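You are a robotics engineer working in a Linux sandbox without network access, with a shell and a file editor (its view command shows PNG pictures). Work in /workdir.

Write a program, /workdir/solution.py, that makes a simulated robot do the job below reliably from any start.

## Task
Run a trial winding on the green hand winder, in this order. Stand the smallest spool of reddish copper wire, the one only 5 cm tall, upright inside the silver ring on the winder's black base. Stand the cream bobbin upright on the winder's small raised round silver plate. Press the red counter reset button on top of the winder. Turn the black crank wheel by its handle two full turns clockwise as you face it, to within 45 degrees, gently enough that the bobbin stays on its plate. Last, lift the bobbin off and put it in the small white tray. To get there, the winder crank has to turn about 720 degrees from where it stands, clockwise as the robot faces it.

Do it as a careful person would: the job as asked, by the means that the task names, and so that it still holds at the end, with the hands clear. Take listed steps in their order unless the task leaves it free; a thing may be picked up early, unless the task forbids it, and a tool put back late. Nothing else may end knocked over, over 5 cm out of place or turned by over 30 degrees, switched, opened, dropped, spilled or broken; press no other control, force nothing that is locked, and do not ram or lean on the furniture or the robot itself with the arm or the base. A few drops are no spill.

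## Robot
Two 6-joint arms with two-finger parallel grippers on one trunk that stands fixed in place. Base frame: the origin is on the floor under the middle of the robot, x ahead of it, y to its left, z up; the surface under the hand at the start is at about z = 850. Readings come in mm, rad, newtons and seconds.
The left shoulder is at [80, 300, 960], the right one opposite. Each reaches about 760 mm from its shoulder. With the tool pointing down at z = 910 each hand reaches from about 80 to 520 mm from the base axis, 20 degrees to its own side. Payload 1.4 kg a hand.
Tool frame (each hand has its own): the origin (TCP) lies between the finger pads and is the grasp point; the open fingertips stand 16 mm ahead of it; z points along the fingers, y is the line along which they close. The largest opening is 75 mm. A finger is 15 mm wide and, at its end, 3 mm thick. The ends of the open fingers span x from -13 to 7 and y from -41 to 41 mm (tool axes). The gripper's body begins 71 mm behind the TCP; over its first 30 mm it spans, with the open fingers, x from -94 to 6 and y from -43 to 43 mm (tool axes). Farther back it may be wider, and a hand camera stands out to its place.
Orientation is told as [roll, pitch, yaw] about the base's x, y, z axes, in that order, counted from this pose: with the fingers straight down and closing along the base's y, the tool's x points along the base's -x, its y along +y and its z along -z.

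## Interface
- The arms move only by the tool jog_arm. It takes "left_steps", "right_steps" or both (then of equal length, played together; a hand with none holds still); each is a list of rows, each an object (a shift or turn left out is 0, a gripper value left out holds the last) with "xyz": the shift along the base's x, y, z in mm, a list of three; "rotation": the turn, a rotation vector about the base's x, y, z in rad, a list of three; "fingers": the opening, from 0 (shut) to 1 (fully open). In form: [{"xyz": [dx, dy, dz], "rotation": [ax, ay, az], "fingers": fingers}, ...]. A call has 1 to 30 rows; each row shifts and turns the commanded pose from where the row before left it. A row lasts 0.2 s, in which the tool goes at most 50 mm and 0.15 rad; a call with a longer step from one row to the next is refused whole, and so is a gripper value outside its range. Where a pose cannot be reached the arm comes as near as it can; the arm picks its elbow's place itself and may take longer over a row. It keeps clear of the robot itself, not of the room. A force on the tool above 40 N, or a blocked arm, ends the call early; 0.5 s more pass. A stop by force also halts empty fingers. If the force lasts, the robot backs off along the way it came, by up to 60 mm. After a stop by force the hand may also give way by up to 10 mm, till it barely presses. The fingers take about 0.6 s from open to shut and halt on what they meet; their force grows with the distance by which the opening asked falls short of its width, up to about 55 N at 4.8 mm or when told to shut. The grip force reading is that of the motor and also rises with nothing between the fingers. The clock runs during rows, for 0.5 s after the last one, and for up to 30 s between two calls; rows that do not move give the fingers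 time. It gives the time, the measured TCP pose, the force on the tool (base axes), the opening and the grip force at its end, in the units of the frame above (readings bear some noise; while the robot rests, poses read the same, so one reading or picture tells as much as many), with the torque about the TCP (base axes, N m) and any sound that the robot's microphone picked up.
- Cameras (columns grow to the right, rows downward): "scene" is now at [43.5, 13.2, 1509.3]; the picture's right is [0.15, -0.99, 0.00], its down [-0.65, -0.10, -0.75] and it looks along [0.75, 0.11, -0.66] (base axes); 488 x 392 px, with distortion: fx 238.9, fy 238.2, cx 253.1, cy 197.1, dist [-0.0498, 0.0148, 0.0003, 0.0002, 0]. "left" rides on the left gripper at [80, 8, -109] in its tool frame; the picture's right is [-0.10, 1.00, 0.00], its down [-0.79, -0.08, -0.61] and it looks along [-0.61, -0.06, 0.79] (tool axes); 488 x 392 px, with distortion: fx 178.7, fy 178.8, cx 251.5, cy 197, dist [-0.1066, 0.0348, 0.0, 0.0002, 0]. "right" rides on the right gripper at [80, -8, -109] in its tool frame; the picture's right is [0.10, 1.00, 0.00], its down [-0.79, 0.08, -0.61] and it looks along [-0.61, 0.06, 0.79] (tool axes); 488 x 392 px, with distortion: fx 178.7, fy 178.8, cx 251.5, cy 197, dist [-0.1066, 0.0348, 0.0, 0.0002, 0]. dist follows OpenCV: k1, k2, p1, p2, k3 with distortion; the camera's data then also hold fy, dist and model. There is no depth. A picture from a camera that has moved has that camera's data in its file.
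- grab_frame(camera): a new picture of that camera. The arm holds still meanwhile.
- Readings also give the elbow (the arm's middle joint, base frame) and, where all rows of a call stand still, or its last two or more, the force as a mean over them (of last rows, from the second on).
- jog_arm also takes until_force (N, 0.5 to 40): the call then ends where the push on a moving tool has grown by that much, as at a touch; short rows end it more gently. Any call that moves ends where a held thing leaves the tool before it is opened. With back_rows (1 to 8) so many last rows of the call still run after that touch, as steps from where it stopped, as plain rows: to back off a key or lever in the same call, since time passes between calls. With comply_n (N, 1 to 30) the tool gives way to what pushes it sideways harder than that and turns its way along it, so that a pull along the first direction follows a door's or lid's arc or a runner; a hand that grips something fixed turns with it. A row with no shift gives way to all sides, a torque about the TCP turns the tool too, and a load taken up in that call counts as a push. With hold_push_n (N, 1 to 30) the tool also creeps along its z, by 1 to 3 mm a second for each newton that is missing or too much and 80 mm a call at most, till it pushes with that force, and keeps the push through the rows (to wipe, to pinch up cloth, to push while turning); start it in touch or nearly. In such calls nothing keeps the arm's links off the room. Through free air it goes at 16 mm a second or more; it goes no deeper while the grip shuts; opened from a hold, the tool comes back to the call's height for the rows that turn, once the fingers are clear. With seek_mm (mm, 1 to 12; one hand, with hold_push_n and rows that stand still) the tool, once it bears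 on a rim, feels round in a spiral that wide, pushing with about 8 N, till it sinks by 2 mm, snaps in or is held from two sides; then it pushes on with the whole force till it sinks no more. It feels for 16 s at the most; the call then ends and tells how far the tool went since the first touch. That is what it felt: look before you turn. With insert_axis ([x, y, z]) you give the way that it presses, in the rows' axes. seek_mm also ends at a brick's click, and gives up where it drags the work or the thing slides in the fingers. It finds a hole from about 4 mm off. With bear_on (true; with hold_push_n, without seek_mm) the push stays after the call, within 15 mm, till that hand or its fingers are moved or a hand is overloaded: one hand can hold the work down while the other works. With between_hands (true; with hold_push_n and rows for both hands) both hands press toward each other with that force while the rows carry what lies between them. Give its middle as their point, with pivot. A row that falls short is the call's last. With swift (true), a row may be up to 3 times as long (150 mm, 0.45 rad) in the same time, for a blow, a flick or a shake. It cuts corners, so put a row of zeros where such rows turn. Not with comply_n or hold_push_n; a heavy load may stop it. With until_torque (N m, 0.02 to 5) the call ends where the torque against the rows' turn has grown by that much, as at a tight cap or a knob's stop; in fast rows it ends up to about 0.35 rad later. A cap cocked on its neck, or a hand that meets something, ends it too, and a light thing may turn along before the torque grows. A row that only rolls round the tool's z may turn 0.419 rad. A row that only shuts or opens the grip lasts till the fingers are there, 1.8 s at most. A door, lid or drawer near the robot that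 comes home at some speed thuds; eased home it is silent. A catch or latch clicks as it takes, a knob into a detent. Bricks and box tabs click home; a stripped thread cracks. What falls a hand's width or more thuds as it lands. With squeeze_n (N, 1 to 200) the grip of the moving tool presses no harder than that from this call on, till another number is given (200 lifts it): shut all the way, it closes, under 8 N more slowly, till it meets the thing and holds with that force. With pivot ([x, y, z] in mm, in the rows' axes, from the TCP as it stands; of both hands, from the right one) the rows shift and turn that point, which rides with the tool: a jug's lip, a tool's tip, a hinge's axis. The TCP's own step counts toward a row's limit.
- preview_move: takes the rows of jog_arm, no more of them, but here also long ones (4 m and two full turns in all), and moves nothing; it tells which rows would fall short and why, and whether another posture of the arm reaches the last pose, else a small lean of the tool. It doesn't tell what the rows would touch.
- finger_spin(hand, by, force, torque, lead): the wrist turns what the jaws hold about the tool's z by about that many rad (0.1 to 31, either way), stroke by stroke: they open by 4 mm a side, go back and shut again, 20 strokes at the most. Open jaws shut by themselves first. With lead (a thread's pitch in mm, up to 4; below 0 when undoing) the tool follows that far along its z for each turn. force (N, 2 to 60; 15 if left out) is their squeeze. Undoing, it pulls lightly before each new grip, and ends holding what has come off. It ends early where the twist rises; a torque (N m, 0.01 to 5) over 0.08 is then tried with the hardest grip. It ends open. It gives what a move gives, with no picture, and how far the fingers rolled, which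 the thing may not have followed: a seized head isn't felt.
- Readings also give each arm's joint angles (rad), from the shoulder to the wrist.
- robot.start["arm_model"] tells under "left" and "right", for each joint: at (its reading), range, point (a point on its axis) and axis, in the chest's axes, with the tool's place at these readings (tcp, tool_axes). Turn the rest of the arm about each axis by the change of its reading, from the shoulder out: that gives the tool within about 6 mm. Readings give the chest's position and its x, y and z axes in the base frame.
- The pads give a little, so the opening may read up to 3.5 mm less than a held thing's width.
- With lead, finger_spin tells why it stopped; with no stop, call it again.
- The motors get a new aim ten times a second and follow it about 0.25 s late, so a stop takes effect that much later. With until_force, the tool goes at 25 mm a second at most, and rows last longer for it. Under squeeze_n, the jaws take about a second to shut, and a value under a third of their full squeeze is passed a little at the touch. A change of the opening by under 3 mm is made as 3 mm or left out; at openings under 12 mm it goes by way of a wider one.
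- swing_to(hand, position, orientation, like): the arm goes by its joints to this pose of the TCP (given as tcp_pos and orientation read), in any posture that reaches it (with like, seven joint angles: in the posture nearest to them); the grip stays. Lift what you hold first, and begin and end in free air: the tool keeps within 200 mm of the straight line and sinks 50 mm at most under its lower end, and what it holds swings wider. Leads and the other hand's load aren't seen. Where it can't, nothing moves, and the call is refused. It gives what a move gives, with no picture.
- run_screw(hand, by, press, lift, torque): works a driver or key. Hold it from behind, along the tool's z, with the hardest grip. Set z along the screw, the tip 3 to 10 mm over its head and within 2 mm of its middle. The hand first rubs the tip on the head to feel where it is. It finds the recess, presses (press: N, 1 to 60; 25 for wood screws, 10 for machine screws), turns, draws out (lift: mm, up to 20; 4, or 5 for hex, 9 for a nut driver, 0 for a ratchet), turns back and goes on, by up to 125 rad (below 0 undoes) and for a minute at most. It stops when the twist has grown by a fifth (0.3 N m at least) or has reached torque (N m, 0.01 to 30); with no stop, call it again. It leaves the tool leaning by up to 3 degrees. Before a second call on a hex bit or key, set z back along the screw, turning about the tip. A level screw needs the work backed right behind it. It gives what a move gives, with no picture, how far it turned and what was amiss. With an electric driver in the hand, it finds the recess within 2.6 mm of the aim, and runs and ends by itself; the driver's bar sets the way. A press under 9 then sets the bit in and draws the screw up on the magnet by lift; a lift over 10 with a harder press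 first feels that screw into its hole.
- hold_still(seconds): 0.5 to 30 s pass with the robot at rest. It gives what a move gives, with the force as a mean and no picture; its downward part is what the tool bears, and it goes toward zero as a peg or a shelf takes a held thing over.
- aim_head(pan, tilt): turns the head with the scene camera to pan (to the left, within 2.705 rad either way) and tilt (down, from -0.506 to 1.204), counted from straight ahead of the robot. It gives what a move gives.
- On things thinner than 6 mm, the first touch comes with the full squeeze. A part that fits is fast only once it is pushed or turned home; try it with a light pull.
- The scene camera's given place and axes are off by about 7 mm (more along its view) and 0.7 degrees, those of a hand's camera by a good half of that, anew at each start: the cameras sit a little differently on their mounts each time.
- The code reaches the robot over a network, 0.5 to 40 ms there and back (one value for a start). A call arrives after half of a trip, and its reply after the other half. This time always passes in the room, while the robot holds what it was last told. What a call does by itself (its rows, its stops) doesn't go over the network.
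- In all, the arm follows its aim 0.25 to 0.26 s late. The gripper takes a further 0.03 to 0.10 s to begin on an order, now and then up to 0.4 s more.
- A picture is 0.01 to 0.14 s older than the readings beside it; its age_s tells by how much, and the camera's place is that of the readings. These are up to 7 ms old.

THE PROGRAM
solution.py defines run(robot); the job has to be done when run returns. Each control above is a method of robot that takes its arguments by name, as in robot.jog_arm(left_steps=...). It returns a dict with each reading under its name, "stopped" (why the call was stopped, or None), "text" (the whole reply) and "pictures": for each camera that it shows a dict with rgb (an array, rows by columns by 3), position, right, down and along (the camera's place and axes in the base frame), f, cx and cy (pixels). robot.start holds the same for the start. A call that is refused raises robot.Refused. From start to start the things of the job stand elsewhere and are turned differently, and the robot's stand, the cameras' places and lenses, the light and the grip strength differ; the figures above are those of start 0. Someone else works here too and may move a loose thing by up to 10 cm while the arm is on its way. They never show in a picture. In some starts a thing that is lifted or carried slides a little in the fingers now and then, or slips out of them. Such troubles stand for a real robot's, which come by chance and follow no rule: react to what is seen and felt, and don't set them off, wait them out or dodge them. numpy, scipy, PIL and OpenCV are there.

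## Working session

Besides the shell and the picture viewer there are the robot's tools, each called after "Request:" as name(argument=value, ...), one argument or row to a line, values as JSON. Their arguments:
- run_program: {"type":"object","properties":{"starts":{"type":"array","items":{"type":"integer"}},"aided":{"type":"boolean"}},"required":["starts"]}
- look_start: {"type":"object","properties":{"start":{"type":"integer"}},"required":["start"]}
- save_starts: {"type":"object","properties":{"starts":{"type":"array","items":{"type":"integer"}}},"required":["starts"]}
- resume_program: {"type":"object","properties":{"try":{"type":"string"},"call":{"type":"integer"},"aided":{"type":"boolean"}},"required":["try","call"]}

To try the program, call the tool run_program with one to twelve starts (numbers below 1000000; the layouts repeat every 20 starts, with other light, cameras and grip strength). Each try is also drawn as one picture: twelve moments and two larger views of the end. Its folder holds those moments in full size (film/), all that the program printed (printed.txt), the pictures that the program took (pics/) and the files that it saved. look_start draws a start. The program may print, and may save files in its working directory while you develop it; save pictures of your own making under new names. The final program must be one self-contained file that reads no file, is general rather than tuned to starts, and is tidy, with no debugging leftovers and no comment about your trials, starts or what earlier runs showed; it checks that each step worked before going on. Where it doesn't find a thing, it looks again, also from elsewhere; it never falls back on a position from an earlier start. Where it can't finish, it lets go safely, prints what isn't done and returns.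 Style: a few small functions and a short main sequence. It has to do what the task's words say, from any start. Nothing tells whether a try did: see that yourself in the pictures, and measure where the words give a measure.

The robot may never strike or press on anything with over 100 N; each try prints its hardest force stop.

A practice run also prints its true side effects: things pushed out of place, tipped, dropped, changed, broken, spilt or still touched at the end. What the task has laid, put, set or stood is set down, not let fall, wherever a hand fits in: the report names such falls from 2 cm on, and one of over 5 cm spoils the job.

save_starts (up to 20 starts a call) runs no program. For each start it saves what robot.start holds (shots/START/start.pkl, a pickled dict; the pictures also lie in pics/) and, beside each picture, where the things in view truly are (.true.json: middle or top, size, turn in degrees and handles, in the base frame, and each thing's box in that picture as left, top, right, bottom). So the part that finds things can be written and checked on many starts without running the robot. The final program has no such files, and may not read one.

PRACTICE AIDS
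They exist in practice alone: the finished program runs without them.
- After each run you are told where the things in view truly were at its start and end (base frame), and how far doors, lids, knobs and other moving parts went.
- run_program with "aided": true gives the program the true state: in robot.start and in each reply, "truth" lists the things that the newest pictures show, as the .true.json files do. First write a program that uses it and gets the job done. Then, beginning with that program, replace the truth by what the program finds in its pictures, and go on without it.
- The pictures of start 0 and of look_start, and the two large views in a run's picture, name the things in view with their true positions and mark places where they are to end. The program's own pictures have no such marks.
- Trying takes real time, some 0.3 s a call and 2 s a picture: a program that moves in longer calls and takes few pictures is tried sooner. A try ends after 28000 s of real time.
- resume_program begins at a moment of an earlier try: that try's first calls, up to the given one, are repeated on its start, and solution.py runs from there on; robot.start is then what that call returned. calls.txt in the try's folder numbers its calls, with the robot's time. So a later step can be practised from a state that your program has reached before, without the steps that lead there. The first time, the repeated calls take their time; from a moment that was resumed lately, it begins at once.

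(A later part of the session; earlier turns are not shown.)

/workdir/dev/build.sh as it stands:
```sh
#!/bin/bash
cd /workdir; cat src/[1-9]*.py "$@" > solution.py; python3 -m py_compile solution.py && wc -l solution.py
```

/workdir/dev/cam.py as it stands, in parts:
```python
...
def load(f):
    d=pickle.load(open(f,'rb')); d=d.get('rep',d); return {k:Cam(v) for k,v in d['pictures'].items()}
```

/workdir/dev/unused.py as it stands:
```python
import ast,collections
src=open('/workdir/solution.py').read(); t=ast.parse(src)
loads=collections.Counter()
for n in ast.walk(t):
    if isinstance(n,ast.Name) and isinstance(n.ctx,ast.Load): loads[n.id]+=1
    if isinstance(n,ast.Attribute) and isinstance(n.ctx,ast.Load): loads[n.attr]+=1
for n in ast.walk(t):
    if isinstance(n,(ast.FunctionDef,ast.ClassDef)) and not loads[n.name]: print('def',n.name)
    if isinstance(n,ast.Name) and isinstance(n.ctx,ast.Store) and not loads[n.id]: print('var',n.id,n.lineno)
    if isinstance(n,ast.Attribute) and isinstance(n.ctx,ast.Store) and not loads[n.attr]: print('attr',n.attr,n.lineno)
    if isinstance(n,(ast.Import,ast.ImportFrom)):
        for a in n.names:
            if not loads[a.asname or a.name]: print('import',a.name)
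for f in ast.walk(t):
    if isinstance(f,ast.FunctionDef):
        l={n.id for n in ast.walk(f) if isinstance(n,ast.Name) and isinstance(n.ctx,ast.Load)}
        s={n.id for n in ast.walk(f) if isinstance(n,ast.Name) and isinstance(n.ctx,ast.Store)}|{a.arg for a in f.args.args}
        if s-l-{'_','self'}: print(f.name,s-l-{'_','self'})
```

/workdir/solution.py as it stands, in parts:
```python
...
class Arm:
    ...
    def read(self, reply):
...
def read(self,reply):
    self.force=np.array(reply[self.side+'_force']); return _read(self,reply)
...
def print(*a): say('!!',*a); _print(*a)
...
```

```bash
cd /workdir; sed -n 140,150p runs/032_start118/log.txt | cut -c1-260; sed -n 38,47p runs/033_start58/calls.txt | cut -c1-300; python3 - <<'E'
import pickle,numpy as np
s=pickle.load(open('shots/0/start.pkl','rb'))
print(np.array(s['arm_model']['right']['range']))
E
cat > dev/pv.py <<'E'
def run(robot):
    print(robot.start['right_joint angles'], robot.start['right_tcp_pos'], robot.start['right_orientation'])
    for rows in ([{"xyz":[0,0,0]}],[{"fingers":0.86}],[{"xyz":[10,0,0]}],[{"xyz":[20,0,0]}],[{"xyz":[40,0,0]}],[{"xyz":[-20,0,0]}]):
        print(rows, robot.preview_move(right_steps=rows)['text'][:400])
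    r=robot.jog_arm(right_steps=[{"xyz":[0,0,0]}]); print(r['text'][:900])
    r=robot.jog_arm(right_steps=[{"fingers":0.86}]); print(r['text'][:900])
    r=robot.jog_arm(right_steps=[{"fingers":1.0}]); print(r['text'][:900])
    for rows in ([{"xyz":[0,0,0]}],[{"xyz":[10,0,0]}],[{"xyz":[20,0,0]}],[{"xyz":[40,0,0]}]):
        print(rows, robot.preview_move(right_steps=rows)['text'][:400])
E
cp dev/pv.py solution.py
```

```text
[191 354s] look right 0.48 tool [429.4 -84.1 921.5] [30.3 52.8 -0.5] corr [ 1.  -1.8 -1.5] [-0.4 -0.1 -0.3] el 2.10
[191 354s]    load spool 0.65 305 gap 55.2 top in tool [-11.2   0.5  -3. ] lean 0.8 err [ 0.3 -1.8 -2.2] tilt 1 (n191)
[194 357s] look right 0.00 tool [422.7 -83.1 898.9] [30.9 52.1 -0.1] corr [ 0.   0.  -0.1] [-0.  0.  0.] el 2.15
[194 357s]    load spool 0.57 315 gap 55.2 top in tool [-11.3   0.6  -2.5] lean 0.9 err [ 0.5 -1.6 -3.2] tilt 0 (n194)
[196 358s] look right 0.00 tool [422.6 -83.1 898.8] [30.9 52.1 -0.1] corr [-0.1  0.  -0.1] [0. 0. 0.] el 2.16
[196 358s]    load spool 0.56 312 gap 55.2 top in tool [-11.3   0.7  -2.3] lean 1.0 err [ 0.5 -1.5 -3.4] tilt 0 (n196)
[199 363s] REACH right hand out of reach, approached as far as the arm can: row 1 (row 1: the arm can't take that pose from this posture; short by 0.0 mm and 0.052 rad)
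[203 368s] look right 0.47 tool [402.2 -95.1 959.4] [31.  53.1  0.2] corr [1.6 2.  2.8] [0.3 0.1 0.1] el 2.14
[203 368s]    see spool 0.72 285 shift [-1.7  0.3 -0.6] lean 0.4 err [ 0.4 -1.9 -0.6] tilt 0 (n203)
[203 368s] == pick spool ring
[207 396s] head (-0.1, 0.85) True
38 119.9 s hold_still
39 120.0 s grab_frame
40 121.5 s jog_arm
41 122.6 s jog_arm
42 124.4 s jog_arm
43 125.3 s jog_arm
44 128.0 s jog_arm
45 129.1 s hold_still
46 129.1 s grab_frame
47 135.9 s jog_arm
[[-2.58309  3.01942]
 [-1.53589  2.05949]
 [ 0.       0.     ]
 [ 0.03491  3.05433]
 [-1.53589  1.53589]
 [ 0.03491  3.10669]
 [-2.05949  2.05949]]
```

Request:
resume_program(
  try="033_start58",
  call=41,
)

```text
start 58: the program ran to its end; ended at 126 s after 13 calls; force stops 0; side effects: none; picture: runs/034_start58/film.png
truly, at the start (base frame, mm): copper wire spool middle [508.0, -376.0, 875.0], turned 112.0 degrees; spool stand top [740.0, -185.0, 862.0], turned -90.0 degrees; coil bobbin middle [597.0, -102.0, 872.0], turned -136.0 degrees; winder plate top [730.0, -20.0, 912.0], turned -90.0 degrees; counter reset button middle [700.0, 95.0, 1047.0], slid to -0.0 (shut 0.0, open 4.0); winder crank middle [622.0, 144.0, 945.0], turned to 0.0 degrees (shut 0.0, open 360.0); counting tray middle [523.0, -231.0, 867.0], turned 21.0 degrees; winding card middle [510.0, 460.0, 850.0], its own corners [[400.0, 526.0, 850.0], [410.0, 379.0, 850.0], [620.0, 394.0, 850.0], [610.0, 541.0, 850.0]], 100% lying open; bobbins drawer middle [549.0, -700.0, 708.0], slid to 0.0 (shut 0.0, open 390.0); damp stator middle [550.0, -840.0, 886.0], turned -90.0 degrees; wedges drawer middle [549.0, -700.0, 573.0], slid to 0.0 (shut 0.0, open 390.0)
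truly, at the end (base frame, mm): copper wire spool middle [731.0, -194.0, 887.0], turned 174.0 degrees; spool stand top [740.0, -185.0, 862.0], turned -90.0 degrees; coil bobbin middle [597.0, -102.0, 872.0], turned -136.0 degrees; winder plate top [730.0, -20.0, 912.0], turned -90.0 degrees; winder crank middle [622.0, 144.0, 945.0], turned to 0.0 degrees (shut 0.0, open 360.0); counting tray middle [523.0, -231.0, 867.0], turned 21.0 degrees; winding spindle middle [730.0, -20.0, 908.0], turned to 0.0 degrees (shut 0.0, open 360.0); winding card middle [510.0, 460.0, 850.0], its own corners [[400.0, 526.0, 850.0], [410.0, 379.0, 850.0], [620.0, 394.0, 850.0], [610.0, 541.0, 850.0]], 100% lying open; copper wire spool middle [968.0, -449.0, 905.0], turned -96.0 degrees
truly, parts that move: counter reset button slides from 0 (shut) to 4 (open) mm: -0 at the start, -0 to -0 on the way, -0 at the end; winder crank turns from 0 (shut) to 360 (open) degrees: 0 at the start, 0 to 0 on the way, 0 at the end; bobbins drawer slides from 0 (shut) to 390 (open) mm: 0 at the start, 0 to 0 on the way, 0 at the end; wedges drawer slides from 0 (shut) to 390 (open) mm: 0 at the start, 0 to 0 on the way, 0 at the end; winding spindle turns from 0 (shut) to 360 (open) degrees: 0 at the start, 0 to 0 on the way, 0 at the end
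d pan, tilt: [-0.099, 0.85]
time_s: 125.2
left_tcp_pos: [328.2, 489.0, 1019.2]
left_orientation: [0.0, -0.351, 0.609]
left_force: [1.3, 0.3, 0.4]
left_mean force: [0.96, 0.54, 0.39]
left_wrist_torque: [0.0, 0.0, 0.04]
left_finger_gap: 75.0
left_grasp_force: 0.1
left_joint angles: [-0.614, 0.066, 0.0, 1.6, 1.126, 1.569, -0.005]
left_elbow: [91.1, 322.0, 1222.8]
right_tcp_pos: [732.9, -202.4, 890.1]
right_orientation: [0.003, -1.077, 0.599]
right_force: [0.2, 1.2, -0.1]
right_mean force: [0.03, -0.4, -0.32]
right_wrist_torque: [-0.04, -0.01, -0.02]
right_finger_gap: 64.5
right_grasp_force: 0.0
right_joint angles: [0.045, 1.115, 0.0, 0.81, 0.211, 1.087, -0.284]
right_elbow: [317.0, -288.0, 1075.9]
right hand out of reach, approached as far as the arm can: row 1 (row 1: the arm is stretched; short by 0.0 mm and 0.07 rad)
right joints allow a turn about the tool's z of: [2.269, -1.745]
chest position: [0.1, 0.0, 960.0]

time_s: 126.1
left_tcp_pos: [328.2, 489.0, 1019.3]
left_orientation: [0.0, -0.351, 0.609]
left_force: [1.0, 0.8, 1.1]
left_mean force: [0.56, 0.41, 0.24]
left_wrist_torque: [-0.02, 0.0, -0.01]
left_finger_gap: 75.0
left_grasp_force: 0.0
left_joint angles: [-0.614, 0.066, 0.0, 1.6, 1.126, 1.569, -0.005]
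left_elbow: [91.1, 322.0, 1222.8]
right_tcp_pos: [732.8, -202.0, 890.1]
right_orientation: [0.003, -1.077, 0.599]
right_force: [0.2, 0.3, 0.7]
right_mean force: [-0.51, -0.1, 0.03]
right_wrist_torque: [0.02, 0.06, -0.05]
right_finger_gap: 75.0
right_grasp_force: 0.1
right_joint angles: [0.047, 1.115, 0.0, 0.81, 0.211, 1.087, -0.284]
right_elbow: [317.0, -288.0, 1075.9]
right joints allow a turn about the tool's z of: [2.269, -1.745]
chest position: [0.1, 0.0, 960.0]
chest axes: [[1.0, 0.0, 0.0], [0.0, 1.0, 0.0], [0.0, 0.0, 1.0]]
head pan, tilt: [-0.099, 0.85]
[{'xyz': [0, 0, 0]}] every row is in reach
[{'xyz': [10, 0, 0]}] right hand would fall short: row 1 (row 1: the arm is stretched; short by 7.0 mm and 0.0 rad; another posture of the arm reaches the last pose)
[{'xyz': [20, 0, 0]}] right hand would fall short: row 1 (row 1: the arm is stretched; short by 11.0 mm and 0.0 rad; no clear posture reaches the last pose from here; it does with the tool turned by [0.297, -0.436, 0.0] rad about the base axes)
[{'xyz': [40, 0, 0]}] right hand would fall short: row 1 (row 1: the arm is stretched; short by 32.0 mm and 0.0 rad; no clear posture reaches the last pose from here; it does with the tool turned by [0.07, -0.401, -0.332] rad about the base axes)
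```

```bash
cd /workdir; grep -n -E "^\[|reach|right_tcp|right_ori|right_joint" runs/034_start58/printed.txt | cut -c1-300
```

```text
1:[0.047, 1.121, 0.0, 0.803, 0.213, 1.087, -0.286] [733.6, -201.7, 890.2] [0.002, -1.077, 0.602]
2:[{'xyz': [0, 0, 0]}] every row is in reach
3:[{'fingers': 0.86}] every row is in reach
4:[{'xyz': [10, 0, 0]}] every row is in reach
5:[{'xyz': [20, 0, 0]}] every row is in reach
6:[{'xyz': [40, 0, 0]}] right hand would fall short: row 1 (row 1: the arm is stretched; short by 20.0 mm and 0.0 rad; no clear posture reaches the last pose from here; it does with the tool turned by [0.297, -0.436, 0.017] rad about the base axes)
7:[{'xyz': [-20, 0, 0]}] every row is in reach
18:right_tcp_pos: [733.7, -201.5, 890.6]
19:right_orientation: [0.0, -1.079, 0.604]
25:right_joint angles: [0.047, 1.119, 0.0, 0.803, 0.213, 1.087, -0.286]
41:right_tcp_pos: [732.9, -202.4, 890.1]
42:right_orientation: [0.003, -1.077, 0.599]
48:right_joint angles: [0.045, 1.115, 0.0, 0.81, 0.211, 1.087, -0.284]
50:right hand out of reach, approached as far as the arm can: row 1 (row 1: the arm is stretched; short by 0.0 mm and 0.07 rad)
64:right_tcp_pos: [732.8, -202.0, 890.1]
65:right_orientation: [0.003, -1.077, 0.599]
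71:right_joint angles: [0.047, 1.115, 0.0, 0.81, 0.211, 1.087, -0.284]
77:[{'xyz': [0, 0, 0]}] every row is in reach
78:[{'xyz': [10, 0, 0]}] right hand would fall short: row 1 (row 1: the arm is stretched; short by 7.0 mm and 0.0 rad; another posture of the arm reaches the last pose)
79:[{'xyz': [20, 0, 0]}] right hand would fall short: row 1 (row 1: the arm is stretched; short by 11.0 mm and 0.0 rad; no clear posture reaches the last pose from here; it does with the tool turned by [0.297, -0.436, 0.0] rad about the base axes)
80:[{'xyz': [40, 0, 0]}] right hand would fall short: row 1 (row 1: the arm is stretched; short by 32.0 mm and 0.0 rad; no clear posture reaches the last pose from here; it does with the tool turned by [0.07, -0.401, -0.332] rad about the base axes)
```

```bash
cd /workdir; rm dev/pv.py; dev/build.sh dev/dbg.py; awk 'length>120 {print FILENAME": "FNR}' src/*.py
```

```text
1588 solution.py
```

Request:
run_program(
  starts=[98,118,62,45,48,49],
  aided=true,
)

```text
start 98: the program ran to its end; ended at 525 s after 270 calls; force stops 0; side effects: none; picture: runs/035_start98/film.png
truly, at the start (base frame, mm): copper wire spool middle [508.0, -376.0, 875.0], turned 112.0 degrees; spool stand top [740.0, -185.0, 862.0], turned -90.0 degrees; coil bobbin middle [597.0, -102.0, 872.0], turned -136.0 degrees; winder plate top [730.0, -20.0, 912.0], turned -90.0 degrees; winder crank middle [622.0, 144.0, 945.0], turned to 0.0 degrees (shut 0.0, open 360.0); counting tray middle [523.0, -231.0, 867.0], turned 21.0 degrees; winding card middle [510.0, 460.0, 850.0], its own corners [[400.0, 526.0, 850.0], [410.0, 379.0, 850.0], [620.0, 394.0, 850.0], [610.0, 541.0, 850.0]], 100% lying open; bobbins drawer middle [549.0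, -700.0, 708.0], slid to 0.0 (shut 0.0, open 390.0); damp stator middle [550.0, -840.0, 886.0], turned -90.0 degrees; wedges drawer middle [549.0, -700.0, 573.0], slid to 0.0 (shut 0.0, open 390.0)
truly, at the end (base frame, mm): copper wire spool middle [735.0, -187.0, 887.0], turned 107.0 degrees; spool stand top [740.0, -185.0, 862.0], turned -90.0 degrees; coil bobbin middle [526.0, -226.0, 877.0], turned 69.0 degrees; winder plate top [730.0, -20.0, 912.0], turned -168.0 degrees; winder crank middle [622.0, 144.0, 946.0], turned to 710.2 degrees (shut 0.0, open 360.0); counting tray middle [522.0, -231.0, 867.0], turned 21.0 degrees; winding card middle [510.0, 460.0, 850.0], its own corners [[400.0, 526.0, 850.0], [410.0, 379.0, 850.0], [620.0, 394.0, 850.0], [610.0, 541.0, 850.0]], 100% lying open; damp stator middle [550.0, -840.0, 886.0], turned -90.0 degrees; bobbins drawer middle [549.0, -700.0, 708.0], slid to 0.0 (shut 0.0, open 390.0)
truly, parts that move: winder crank turns from 0 (shut) to 360 (open) degrees: 0 at the start, 0 to 710.7 on the way, 710.2 at the end; bobbins drawer slides from 0 (shut) to 390 (open) mm: 0 at the start, 0 to 0 on the way, 0 at the end; wedges drawer slides from 0 (shut) to 390 (open) mm: 0 at the start, 0 to 0 on the way, 0 at the end; winding spindle turns from 0 (shut) to 360 (open) degrees: 0 at the start, 0 to 5685.8 on the way, 5681.6 at the end; counter reset button slides from 0 (shut) to 4 (open) mm: -0 at the start, -0 to 3.5 on the way, -0 at the end

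start 118: the program ran to its end; ended at 522 s after 274 calls; force stops 0; side effects: none; picture: runs/035_start118/film.png
truly, at the start (base frame, mm): copper wire spool middle [508.0, -376.0, 875.0], turned 112.0 degrees; spool stand top [740.0, -185.0, 862.0], turned -90.0 degrees; coil bobbin middle [597.0, -102.0, 872.0], turned -136.0 degrees; winder plate top [730.0, -20.0, 912.0], turned -90.0 degrees; counter reset button middle [700.0, 95.0, 1047.0], slid to -0.0 (shut 0.0, open 4.0); winder crank middle [622.0, 144.0, 945.0], turned to 0.0 degrees (shut 0.0, open 360.0); counting tray middle [523.0, -231.0, 867.0], turned 21.0 degrees; winding card middle [510.0, 460.0, 850.0], its own corners [[400.0, 526.0, 850.0], [410.0, 379.0, 850.0], [620.0, 394.0, 850.0], [610.0, 541.0, 850.0]], 100% lying open; bobbins drawer middle [549.0, -700.0, 708.0], slid to 0.0 (shut 0.0, open 390.0); damp stator middle [550.0, -840.0, 886.0], turned -90.0 degrees; wedges drawer middle [549.0, -700.0, 573.0], slid to 0.0 (shut 0.0, open 390.0)
truly, at the end (base frame, mm): copper wire spool middle [734.0, -196.0, 887.0], turned 159.0 degrees; spool stand top [740.0, -185.0, 862.0], turned -90.0 degrees; coil bobbin middle [534.0, -232.0, 877.0], turned 134.0 degrees; winder plate top [730.0, -20.0, 912.0], turned -122.0 degrees; counter reset button middle [700.0, 95.0, 1047.0], slid to -0.0 (shut 0.0, open 4.0); winder crank middle [622.0, 144.0, 945.0], turned to 716.0 degrees (shut 0.0, open 360.0); counting tray middle [523.0, -231.0, 867.0], turned 21.0 degrees; winding card middle [510.0, 460.0, 850.0], its own corners [[400.0, 526.0, 850.0], [410.0, 379.0, 850.0], [620.0, 394.0, 850.0], [610.0, 541.0, 850.0]], 100% lying open; bobbins drawer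 middle [549.0, -700.0, 708.0], slid to 0.0 (shut 0.0, open 390.0)
truly, parts that move: counter reset button slides from 0 (shut) to 4 (open) mm: -0 at the start, -0 to 3.5 on the way, -0 at the end; winder crank turns from 0 (shut) to 360 (open) degrees: 0 at the start, 0 to 716 on the way, 716 at the end; bobbins drawer slides from 0 (shut) to 390 (open) mm: 0 at the start, 0 to 0 on the way, 0 at the end; wedges drawer slides from 0 (shut) to 390 (open) mm: 0 at the start, 0 to 0 on the way, 0 at the end; winding spindle turns from 0 (shut) to 360 (open) degrees: 0 at the start, -0.1 to 5728.1 on the way, 5728.1 at the end

start 62: the program ran to its end; ended at 498 s after 266 calls; force stops 0; side effects: none; picture: runs/035_start62/film.png
truly, at the start (base frame, mm): copper wire spool middle [527.0, -267.0, 875.0], turned 157.0 degrees; spool stand top [740.0, -135.0, 862.0], turned -90.0 degrees; coil bobbin middle [577.0, 4.0, 872.0], turned 53.0 degrees; winder plate top [730.0, 30.0, 912.0], turned -90.0 degrees; counter reset button middle [700.0, 145.0, 1047.0], slid to -0.0 (shut 0.0, open 4.0); winder crank middle [622.0, 194.0, 945.0], turned to 0.0 degrees (shut 0.0, open 360.0); counting tray middle [406.0, -266.0, 867.0], turned 75.0 degrees; winding card middle [510.0, 510.0, 850.0], its own corners [[400.0, 576.0, 850.0], [410.0, 429.0, 850.0], [620.0, 444.0, 850.0], [610.0, 591.0, 850.0]], 100% lying open; winding spindle middle [730.0, 30.0, 908.0], turned to 0.0 degrees (shut 0.0, open 360.0)
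truly, at the end (base frame, mm): copper wire spool middle [744.0, -133.0, 887.0], turned 165.0 degrees; spool stand top [740.0, -135.0, 862.0], turned -90.0 degrees; coil bobbin middle [411.0, -266.0, 877.0], turned -50.0 degrees; winder plate top [730.0, 30.0, 912.0], turned -126.0 degrees; counter reset button middle [700.0, 145.0, 1047.0], slid to -0.0 (shut 0.0, open 4.0); winder crank middle [622.0, 194.0, 945.0], turned to 715.5 degrees (shut 0.0, open 360.0); counting tray middle [406.0, -266.0, 867.0], turned 75.0 degrees; winding card middle [510.0, 510.0, 850.0], its own corners [[400.0, 576.0, 850.0], [410.0, 429.0, 850.0], [620.0, 444.0, 850.0], [610.0, 591.0, 850.0]], 100% lying open; damp stator middle [550.0, -745.0, 886.0], turned -90.0 degrees; bobbins drawer middle [549.0, -650.0, 708.0], slid to 0.0 (shut 0.0, open 390.0)
truly, parts that move: counter reset button slides from 0 (shut) to 4 (open) mm: -0 at the start, -0 to 3.5 on the way, -0 at the end; winder crank turns from 0 (shut) to 360 (open) degrees: 0 at the start, 0 to 716.1 on the way, 715.5 at the end; winding spindle turns from 0 (shut) to 360 (open) degrees: 0 at the start, 0 to 5728.6 on the way, 5724 at the end; bobbins drawer slides from 0 (shut) to 390 (open) mm: 0 at the start, 0 to 0 on the way, 0 at the end

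start 45: the program ran to its end; ended at 457 s after 264 calls; force stops 0; side effects: none; picture: runs/035_start45/film.png
truly, at the start (base frame, mm): copper wire spool middle [502.0, 56.0, 875.0], turned 8.0 degrees; spool stand top [740.0, -135.0, 862.0], turned -90.0 degrees; coil bobbin middle [601.0, 75.0, 872.0], turned 133.0 degrees; winder plate top [730.0, 30.0, 912.0], turned -90.0 degrees; winder crank middle [622.0, 194.0, 945.0], turned to 0.0 degrees (shut 0.0, open 360.0); counting tray middle [438.0, -82.0, 867.0], turned -128.0 degrees; winding card middle [510.0, 510.0, 850.0], its own corners [[400.0, 576.0, 850.0], [410.0, 429.0, 850.0], [620.0, 444.0, 850.0], [610.0, 591.0, 850.0]], 100% lying open; damp stator middle [550.0, -566.0, 886.0], turned -90.0 degrees; bobbins drawer middle [549.0, -650.0, 708.0], slid to 0.0 (shut 0.0, open 390.0); winding spindle middle [730.0, 30.0, 908.0], turned to 0.0 degrees (shut 0.0, open 360.0)
truly, at the end (base frame, mm): copper wire spool middle [740.0, -135.0, 887.0], turned -1.0 degrees; spool stand top [740.0, -135.0, 862.0], turned -90.0 degrees; coil bobbin middle [447.0, -87.0, 877.0], turned 51.0 degrees; winder plate top [730.0, 30.0, 912.0], turned -149.0 degrees; winder crank middle [622.0, 194.0, 946.0], turned to 712.6 degrees (shut 0.0, open 360.0); counting tray middle [438.0, -82.0, 867.0], turned -128.0 degrees; winding card middle [510.0, 510.0, 850.0], its own corners [[400.0, 576.0, 850.0], [410.0, 429.0, 850.0], [620.0, 444.0, 850.0], [610.0, 591.0, 850.0]], 100% lying open; damp stator middle [550.0, -566.0, 886.0], turned -90.0 degrees; stator middle [550.0, -716.0, 886.0], turned -90.0 degrees; bobbins drawer middle [549.0, -650.0, 708.0], slid to 0.0 (shut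 0.0, open 390.0)
truly, parts that move: winder crank turns from 0 (shut) to 360 (open) degrees: 0 at the start, 0 to 712.6 on the way, 712.6 at the end; bobbins drawer slides from 0 (shut) to 390 (open) mm: 0 at the start, 0 to 0 on the way, 0 at the end; winding spindle turns from 0 (shut) to 360 (open) degrees: 0 at the start, 0 to 5700.8 on the way, 5700.8 at the end; counter reset button slides from 0 (shut) to 4 (open) mm: -0 at the start, -0 to 3.5 on the way, -0 at the end

start 48: the program ran to its end; ended at 465 s after 266 calls; force stops 0; side effects: none; picture: runs/035_start48/film.png
truly, at the start (base frame, mm): copper wire spool middle [591.0, -224.0, 875.0], turned 49.0 degrees; spool stand top [740.0, -185.0, 862.0], turned -90.0 degrees; coil bobbin middle [556.0, 46.0, 872.0], turned 24.0 degrees; winder plate top [730.0, -20.0, 912.0], turned -90.0 degrees; winder crank middle [622.0, 144.0, 945.0], turned to 0.0 degrees (shut 0.0, open 360.0); counting tray middle [426.0, -196.0, 867.0], turned -113.0 degrees; winding card middle [510.0, 460.0, 850.0], its own corners [[400.0, 526.0, 850.0], [410.0, 379.0, 850.0], [620.0, 394.0, 850.0], [610.0, 541.0, 850.0]], 100% lying open
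truly, at the end (base frame, mm): copper wire spool middle [744.0, -184.0, 887.0], turned 26.0 degrees; spool stand top [740.0, -185.0, 862.0], turned -90.0 degrees; coil bobbin middle [427.0, -198.0, 877.0], turned -91.0 degrees; winder plate top [730.0, -20.0, 912.0], turned -151.0 degrees; winder crank middle [622.0, 144.0, 946.0], turned to 712.3 degrees (shut 0.0, open 360.0); counting tray middle [426.0, -196.0, 867.0], turned -113.0 degrees; winding card middle [510.0, 460.0, 850.0], its own corners [[400.0, 526.0, 850.0], [410.0, 379.0, 850.0], [620.0, 394.0, 850.0], [610.0, 541.0, 850.0]], 100% lying open; damp stator middle [550.0, -681.0, 886.0], turned -90.0 degrees; stator middle [550.0, -831.0, 886.0], turned -90.0 degrees; bobbins drawer middle [549.0, -700.0, 708.0], slid to 0.0 (shut 0.0, open 390.0)
truly, parts that move: winder crank turns from 0 (shut) to 360 (open) degrees: 0 at the start, 0 to 712.6 on the way, 712.3 at the end; bobbins drawer slides from 0 (shut) to 390 (open) mm: 0 at the start, 0 to 0 on the way, 0 at the end; winding spindle turns from 0 (shut) to 360 (open) degrees: 0 at the start, 0 to 5700.4 on the way, 5698.7 at the end; counter reset button slides from 0 (shut) to 4 (open) mm: -0 at the start, -0 to 3.5 on the way, -0 at the end

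start 49: the program ran to its end; ended at 472 s after 264 calls; force stops 0; side effects: none; picture: runs/035_start49/film.png
truly, at the start (base frame, mm): copper wire spool middle [451.0, -171.0, 875.0], turned 79.0 degrees; spool stand top [740.0, -185.0, 862.0], turned -90.0 degrees; coil bobbin middle [451.0, -88.0, 872.0], turned 148.0 degrees; winder plate top [730.0, -20.0, 912.0], turned -90.0 degrees; winder crank middle [622.0, 144.0, 945.0], turned to 0.0 degrees (shut 0.0, open 360.0); counting tray middle [446.0, 55.0, 867.0], turned 101.0 degrees; winding card middle [510.0, 460.0, 850.0], its own corners [[400.0, 526.0, 850.0], [410.0, 379.0, 850.0], [620.0, 394.0, 850.0], [610.0, 541.0, 850.0]], 100% lying open; damp stator middle [550.0, -663.0, 886.0], turned -90.0 degrees; winding spindle middle [730.0, -20.0, 908.0], turned to 0.0 degrees (shut 0.0, open 360.0)
truly, at the end (base frame, mm): copper wire spool middle [741.0, -183.0, 887.0], turned 79.0 degrees; spool stand top [740.0, -185.0, 862.0], turned -90.0 degrees; coil bobbin middle [459.0, 49.0, 877.0], turned 119.0 degrees; winder plate top [730.0, -20.0, 912.0], turned -146.0 degrees; winder crank middle [622.0, 144.0, 946.0], turned to 713.0 degrees (shut 0.0, open 360.0); counting tray middle [448.0, 55.0, 867.0], turned 102.0 degrees; winding card middle [510.0, 460.0, 850.0], its own corners [[400.0, 526.0, 850.0], [410.0, 379.0, 850.0], [620.0, 394.0, 850.0], [610.0, 541.0, 850.0]], 100% lying open; damp stator middle [550.0, -663.0, 886.0], turned -90.0 degrees; stator middle [550.0, -813.0, 886.0], turned -90.0 degrees; bobbins drawer middle [549.0, -700.0, 708.0], slid to 0.0 (shut 0.0, open 390.0)
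truly, parts that move: winder crank turns from 0 (shut) to 360 (open) degrees: 0 at the start, -0.1 to 713 on the way, 713 at the end; winding spindle turns from 0 (shut) to 360 (open) degrees: 0 at the start, -0.5 to 5704 on the way, 5704 at the end; bobbins drawer slides from 0 (shut) to 390 (open) mm: 0 at the start, 0 to 0 on the way, 0 at the end; counter reset button slides from 0 (shut) to 4 (open) mm: -0 at the start, -0 to 3.5 on the way, -0 at the end
```

```bash
cd /workdir; for d in runs/035_*; do echo "== $d"; grep -E "!!|STOP|REACH|settle|SOUND" $d/log.txt | cut -c1-200; done; cat dev/tw.py; python3 dev/tw.py runs/035_start49 "counting tray"
```

```text
== runs/035_start118
[103 210s]    settle 4 1.5 6 [0.8 0.7 1.9] [ 0.1 -0.5  0.2]
[114 220s] SOUND heard: click 'click'
[189 366s]    settle 4 3 4 [-0.3  0.8 -1.9] [0.1 0.2 0.1]
== runs/035_start45
[98 160s]    settle 5 1.5 6 [-2.5  0.7 -2.7] [ 0.3  0.7 -0.1]
[104 166s] SOUND heard: click 'click'
[201 354s]    settle 5 3 4 [-0.2 -1.   4.3] [-0.1 -0.4 -0. ]
== runs/035_start48
[105 170s] SOUND heard: click 'click'
== runs/035_start49
[107 179s] SOUND heard: click, click 'click, click'
[110 181s] SOUND heard: click 'click'
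== runs/035_start62
[100 171s] SOUND heard: click 'click'
[174 316s]    settle 4 3 4 [2.8 0.4 0.6] [-0.2 -0.6  0.1]
== runs/035_start98
[105 218s] SOUND heard: click 'click'
[168 337s]    settle 4 3 4 [ 1.   1.6 -1. ] [0.2 0.1 0.2]
[176 352s]    settle 4 3 4 [ 2.1 -0.1 -1.1] [0.  0.1 0.1]
[186 369s]    settle 4 3 4 [ 1.2  1.2 -1.2] [0.2 0.2 0.2]
import pickle,glob,sys,re
run=sys.argv[1]; name=sys.argv[2]
fs=sorted(glob.glob(f'runs/{run}/look*.pkl')+glob.glob(f'runs/{run}/head*.pkl'),key=lambda f:int(re.findall(r'(\d+)\.pkl',f)[0]))
last=None
for f in fs:
    d=pickle.load(open(f,'rb')); t=d['truth'].get(name)
    if t and (t['centre'],t.get('yaw'))!=last: print(f,t['centre'],t.get('yaw'),t['n'], 'prev', prev if last else None); last=(t['centre'],t.get('yaw'))
    prev=t and t['n']
```

View /workdir/runs/035_start98/film.png

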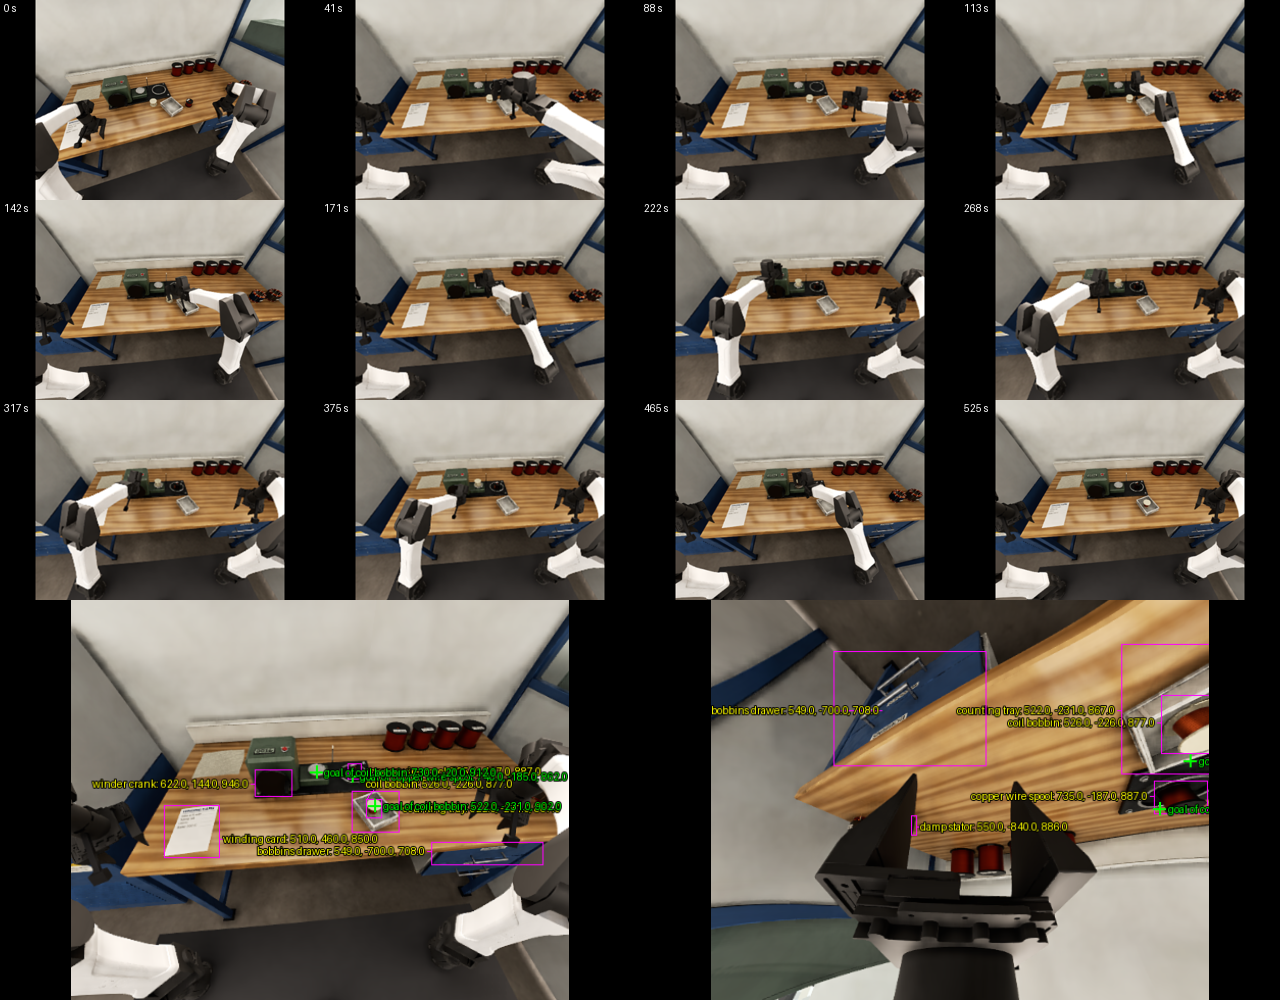

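```bash
cd /workdir; grep -n -A32 "== press_button" runs/035_start49/log.txt | cut -c1-200; python3 dev/tw.py 035_start49 "counting tray"; grep -n "==" runs/035_start49/log.txt | cut -c1-80
```

```text
54:[83 136s] == press_button
55-[89 153s] mount left True [-7.2 -3.2  5.8]
56-[92 155s] look left 0.53 tool [ 419.6  119.6 1071.3] [-26.5  55.6   4. ] corr [-15.3  -2.1  -6. ] [ 4.7  0.9 -0.8] el 1.87
57-[94 157s] look left 0.54 tool [ 419.6  119.4 1071.3] [-26.5  55.6   4.1] corr [-0.1 -0.3 -0. ] [ 0. -0.  0.] el 1.87
58-[98 169s] look left 0.60 tool [ 667.2   82.6 1089.9] [-19.3  75.2  -0.6] corr [-4.2 -4.  -3.7] [-0.6  0.5 -0. ] el 1.05
59-[101 172s] look left 0.55 tool [ 673.1   85.  1071.8] [-18.9  75.   -0.1] corr [ 1.9 -2.2 -0.9] [ 0.1 -0.3  0.1] el 1.10
60-[106 177s] look left 0.56 tool [ 677.1   86.7 1060.7] [-19.2  77.3   0.1] corr [3.1 1.  0.6] [ 0.1  0.1 -0. ] el 1.21
61-[107 179s] SOUND heard: click, click 'click, click'
62-[109 180s] look left 0.57 tool [ 677.1   85.8 1061. ] [-19.3  77.6   0.1] corr [ 1.3 -1.4  1.3] [ 0.1 -0.1 -0.2] el 1.22
63-[110 181s] SOUND heard: click 'click'
64-[112 182s] look left 0.55 tool [ 674.5   87.8 1059.4] [-19.   76.9  -0.2] corr [0.4 1.5 0.7] [-0.2  0.3  0.2] el 1.24
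65-[115 185s] look left 0.56 tool [ 673.6   88.2 1058.6] [-18.9  76.9  -0.1] corr [-0.5  0.5  1.1] [-0.1 -0.   0.2] el 1.25
66-[118 188s] look left 0.56 tool [ 673.6   88.2 1058.5] [-18.9  76.7   0.1] corr [-0.2  0.3  1.9] [-0.  -0.1  0.1] el 1.25
67-[121 193s] == read_crank
68-[127 209s] look right 0.43 tool [ 576.4  -67.6 1015.2] [68.5 62.9 -0.7] corr [ 3.5 -6.1  3.2] [ 0.5 -0.6 -0.4] el 1.01
69-[127 209s]    crank 0.3 {'centre': [622.0, 144.0, 945.0], 'now': 0.0, 'n': 127}
70-[129 211s] look right 0.46 tool [ 577.   -68.  1014.4] [68.7 63.  -0.7] corr [ 0.6 -0.4 -0.7] [ 0.1 -0.1  0.2] el 1.01
71-[129 211s]    see bobbin 0.59 127 shift [-1.2 -1.4  0.4] lean 0.2 err [-2.4 -1.8  0.2] tilt 0 (n129)
72-[129 211s] == wind 720.2728947258712
73-[135 229s] look left 0.53 tool [529.6  85.1 993.8] [-1.5 41.   0.5] corr [-1.7  1.  -0.9] [ 0.6 -0.4 -0.8] el 1.21
74-[138 232s] look left 0.54 tool [550.1  81.8 959.4] [-1.  40.3  0. ] corr [-0.8 -2.7 -0.4] [ 0.1 -0.2 -0.2] el 1.18
75-[144 244s]    stroke 0 -> 60: 58 [ 5.2 -4.5 -0.1]
76-[151 257s]    stroke 58 -> 118: 116 [-4.7  2.9  0.5]
77-[156 269s]    stroke 116 -> 177: 173 [ 4.4 -1.2  0.2]
78-[162 281s]    stroke 173 -> 234: 233 [-2.5  0.5  0.3]
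79-[168 294s]    stroke 233 -> 294: 290 [-2.5  1.3 -2.8]
80-[174 306s]    stroke 290 -> 352: 351 [ 3.  -1.3  1. ]
81-[179 319s]    stroke 351 -> 412: 408 [ 1.6 -1.4 -1.1]
82-[184 331s]    stroke 408 -> 471: 464 [-0.8 -0.2 -1.4]
83-[189 343s]    stroke 464 -> 528: 519 [ 0.2  0.  -0.4]
84-[195 354s]    stroke 519 -> 570: 566 [-4.   2.3 -4. ]
85-[201 366s]    stroke 566 -> 618: 618 [-2.2  1.6  0.2]
86-[207 377s]    stroke 618 -> 669: 667 [-3.1  2.9 -1.8]
runs/035_start49/head005.pkl [446.0, 55.0, 867.0] 101.0 5 prev None
runs/035_start49/look260.pkl [448.0, 55.0, 867.0] 102.0 260 prev 253
8:[5 12s] == deliver spool ring
9:[5 12s] == pick spool ring
22:[29 51s] == set_down right ring
33:[47 76s] == deliver bobbin plate
34:[47 76s] == pick bobbin plate
43:[63 109s] == set_down right plate
54:[83 136s] == press_button
67:[121 193s] == read_crank
72:[129 211s] == wind 720.2728947258712
88:[216 393s] == read_crank
93:[223 410s] == deliver bobbin tray
94:[223 410s] == pick bobbin tray
103:[238 434s] == set_down right tray
117:[260 459s] == check_spool
120:[263 466s] == deliver spool ring
121:[263 466s] == let_go
```

```bash
cd /workdir; python3 - <<'E'
import glob
for f in sorted(glob.glob('src/[1-9]*.py')):
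    t=open(f).read().strip('\n')+'\n'
    if not f.endswith('10_head.py'): t='\n\n'+t
    open(f,'w').write(t)
E
dev/build.sh; python3 dev/unused.py; python3 -m pyflakes solution.py; python3 -m pycodestyle --max-line-length=120 solution.py | head; awk 'length>120 {print FNR}' solution.py; grep -n "#" solution.py | cut -c1-150
```

```text
1470 solution.py
def __init__
def __init__
def __init__
def __init__
var _ 1141
var _ 1204
var _ 1253
var _ 1336
var _ 273
var _ 352
var _ 451
var _ 573
var _ 690
var _ 733
var _ 188
var _ 229
var _ 486
var _ 702
var _ 702
var _ 724
var _ 990
var _ 1340
var _ 396
var _ 1183
var _ 1091
19:# ---------------------------------------------------------------- poses
50:# ---------------------------------------------------------------- models
56:SIDE_LIGHT = 0.6    # the brightness of an upright face, as a share of a level one's
57:LIGHT_DOUBT = 0.3   # the share by which shadows and lamps may change a brightness
128:# The winder's frame lies on the bench under the middle of the housing's front, x to the back.
142:# Loose things have their frame in the middle of their underside.
145:WEIGHTS = {"spool": 5.0, "bobbin": 0.0}     # N, as far as the arm feels them
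163:# ---------------------------------------------------------------- pictures
361:# ---------------------------------------------------------------- finding things
435:        if wound[1] > 0.77 * score:     # the bare core's edges also match copper, but not the other way round
498:# ---------------------------------------------------------------- arms
502:PINCH = {"spool": np.array([-10, 0, -4]), "bobbin": np.array([-7, 0, -1])}   # where the pads meet a flange
505:JOINT_PLAY = np.array([3, 11, 8, 7, 3, 2]) / 1000       # rad by which a moving joint trails its aim
506:JOINT_GIVE = np.array([0, 9, 18, 72, 72, 72]) / 1e6     # rad by which a joint yields to 1 N mm
507:JOINT_PACE = np.array([6, 5, 6, 10, 10, 14]) / 100      # rad a row; faster joints trail more
508:JOINT_DOUBT = np.radians([0.5, 0.5, 0.7, 2.0, 2.0, 2.0])  # likely error of a joint's reading
765:# ---------------------------------------------------------------- planning
923:# ---------------------------------------------------------------- looking round
925:SEEN = 0.3      # the share of an outline that counts as seeing a thing
926:FOUND = {"spool": 0.3, "bobbin": 0.45, "tray": 0.45}     # the same, where it might be anywhere
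927:GAZES = [(-0.1, 0.85), (0.3, 0.7), (-0.5, 0.75), (0.0, 1.1)]     # the head's pan and tilt
928:CLOSE_VIEWS = [(50, 105, 38), (90, 115, 56), (85, 90, 68), (110, 85, 78), (20, 190, 25)]    # back, up, tilt
1096:# ---------------------------------------------------------------- carrying
1099:SLACK = {"ring": 9, "plate": 1.5, "tray": 5, "bench": 9}    # mm by which a load may be off as it goes down
1230:# ---------------------------------------------------------------- button and crank
1269:STROKE = 60     # degrees that the crank turns in one hold, the hand rolling along with its fixed handle
1394:# ---------------------------------------------------------------- the job
1460:        except Exception as trouble:    # also a refused call: whatever it is, the hands must end safely
python3.13: No module named pyflakes
python3.13: No module named pycodestyle
```

Request:
run_program(
  starts=[3],
)

```text
start 3: the simulator could not run this start; take another
```

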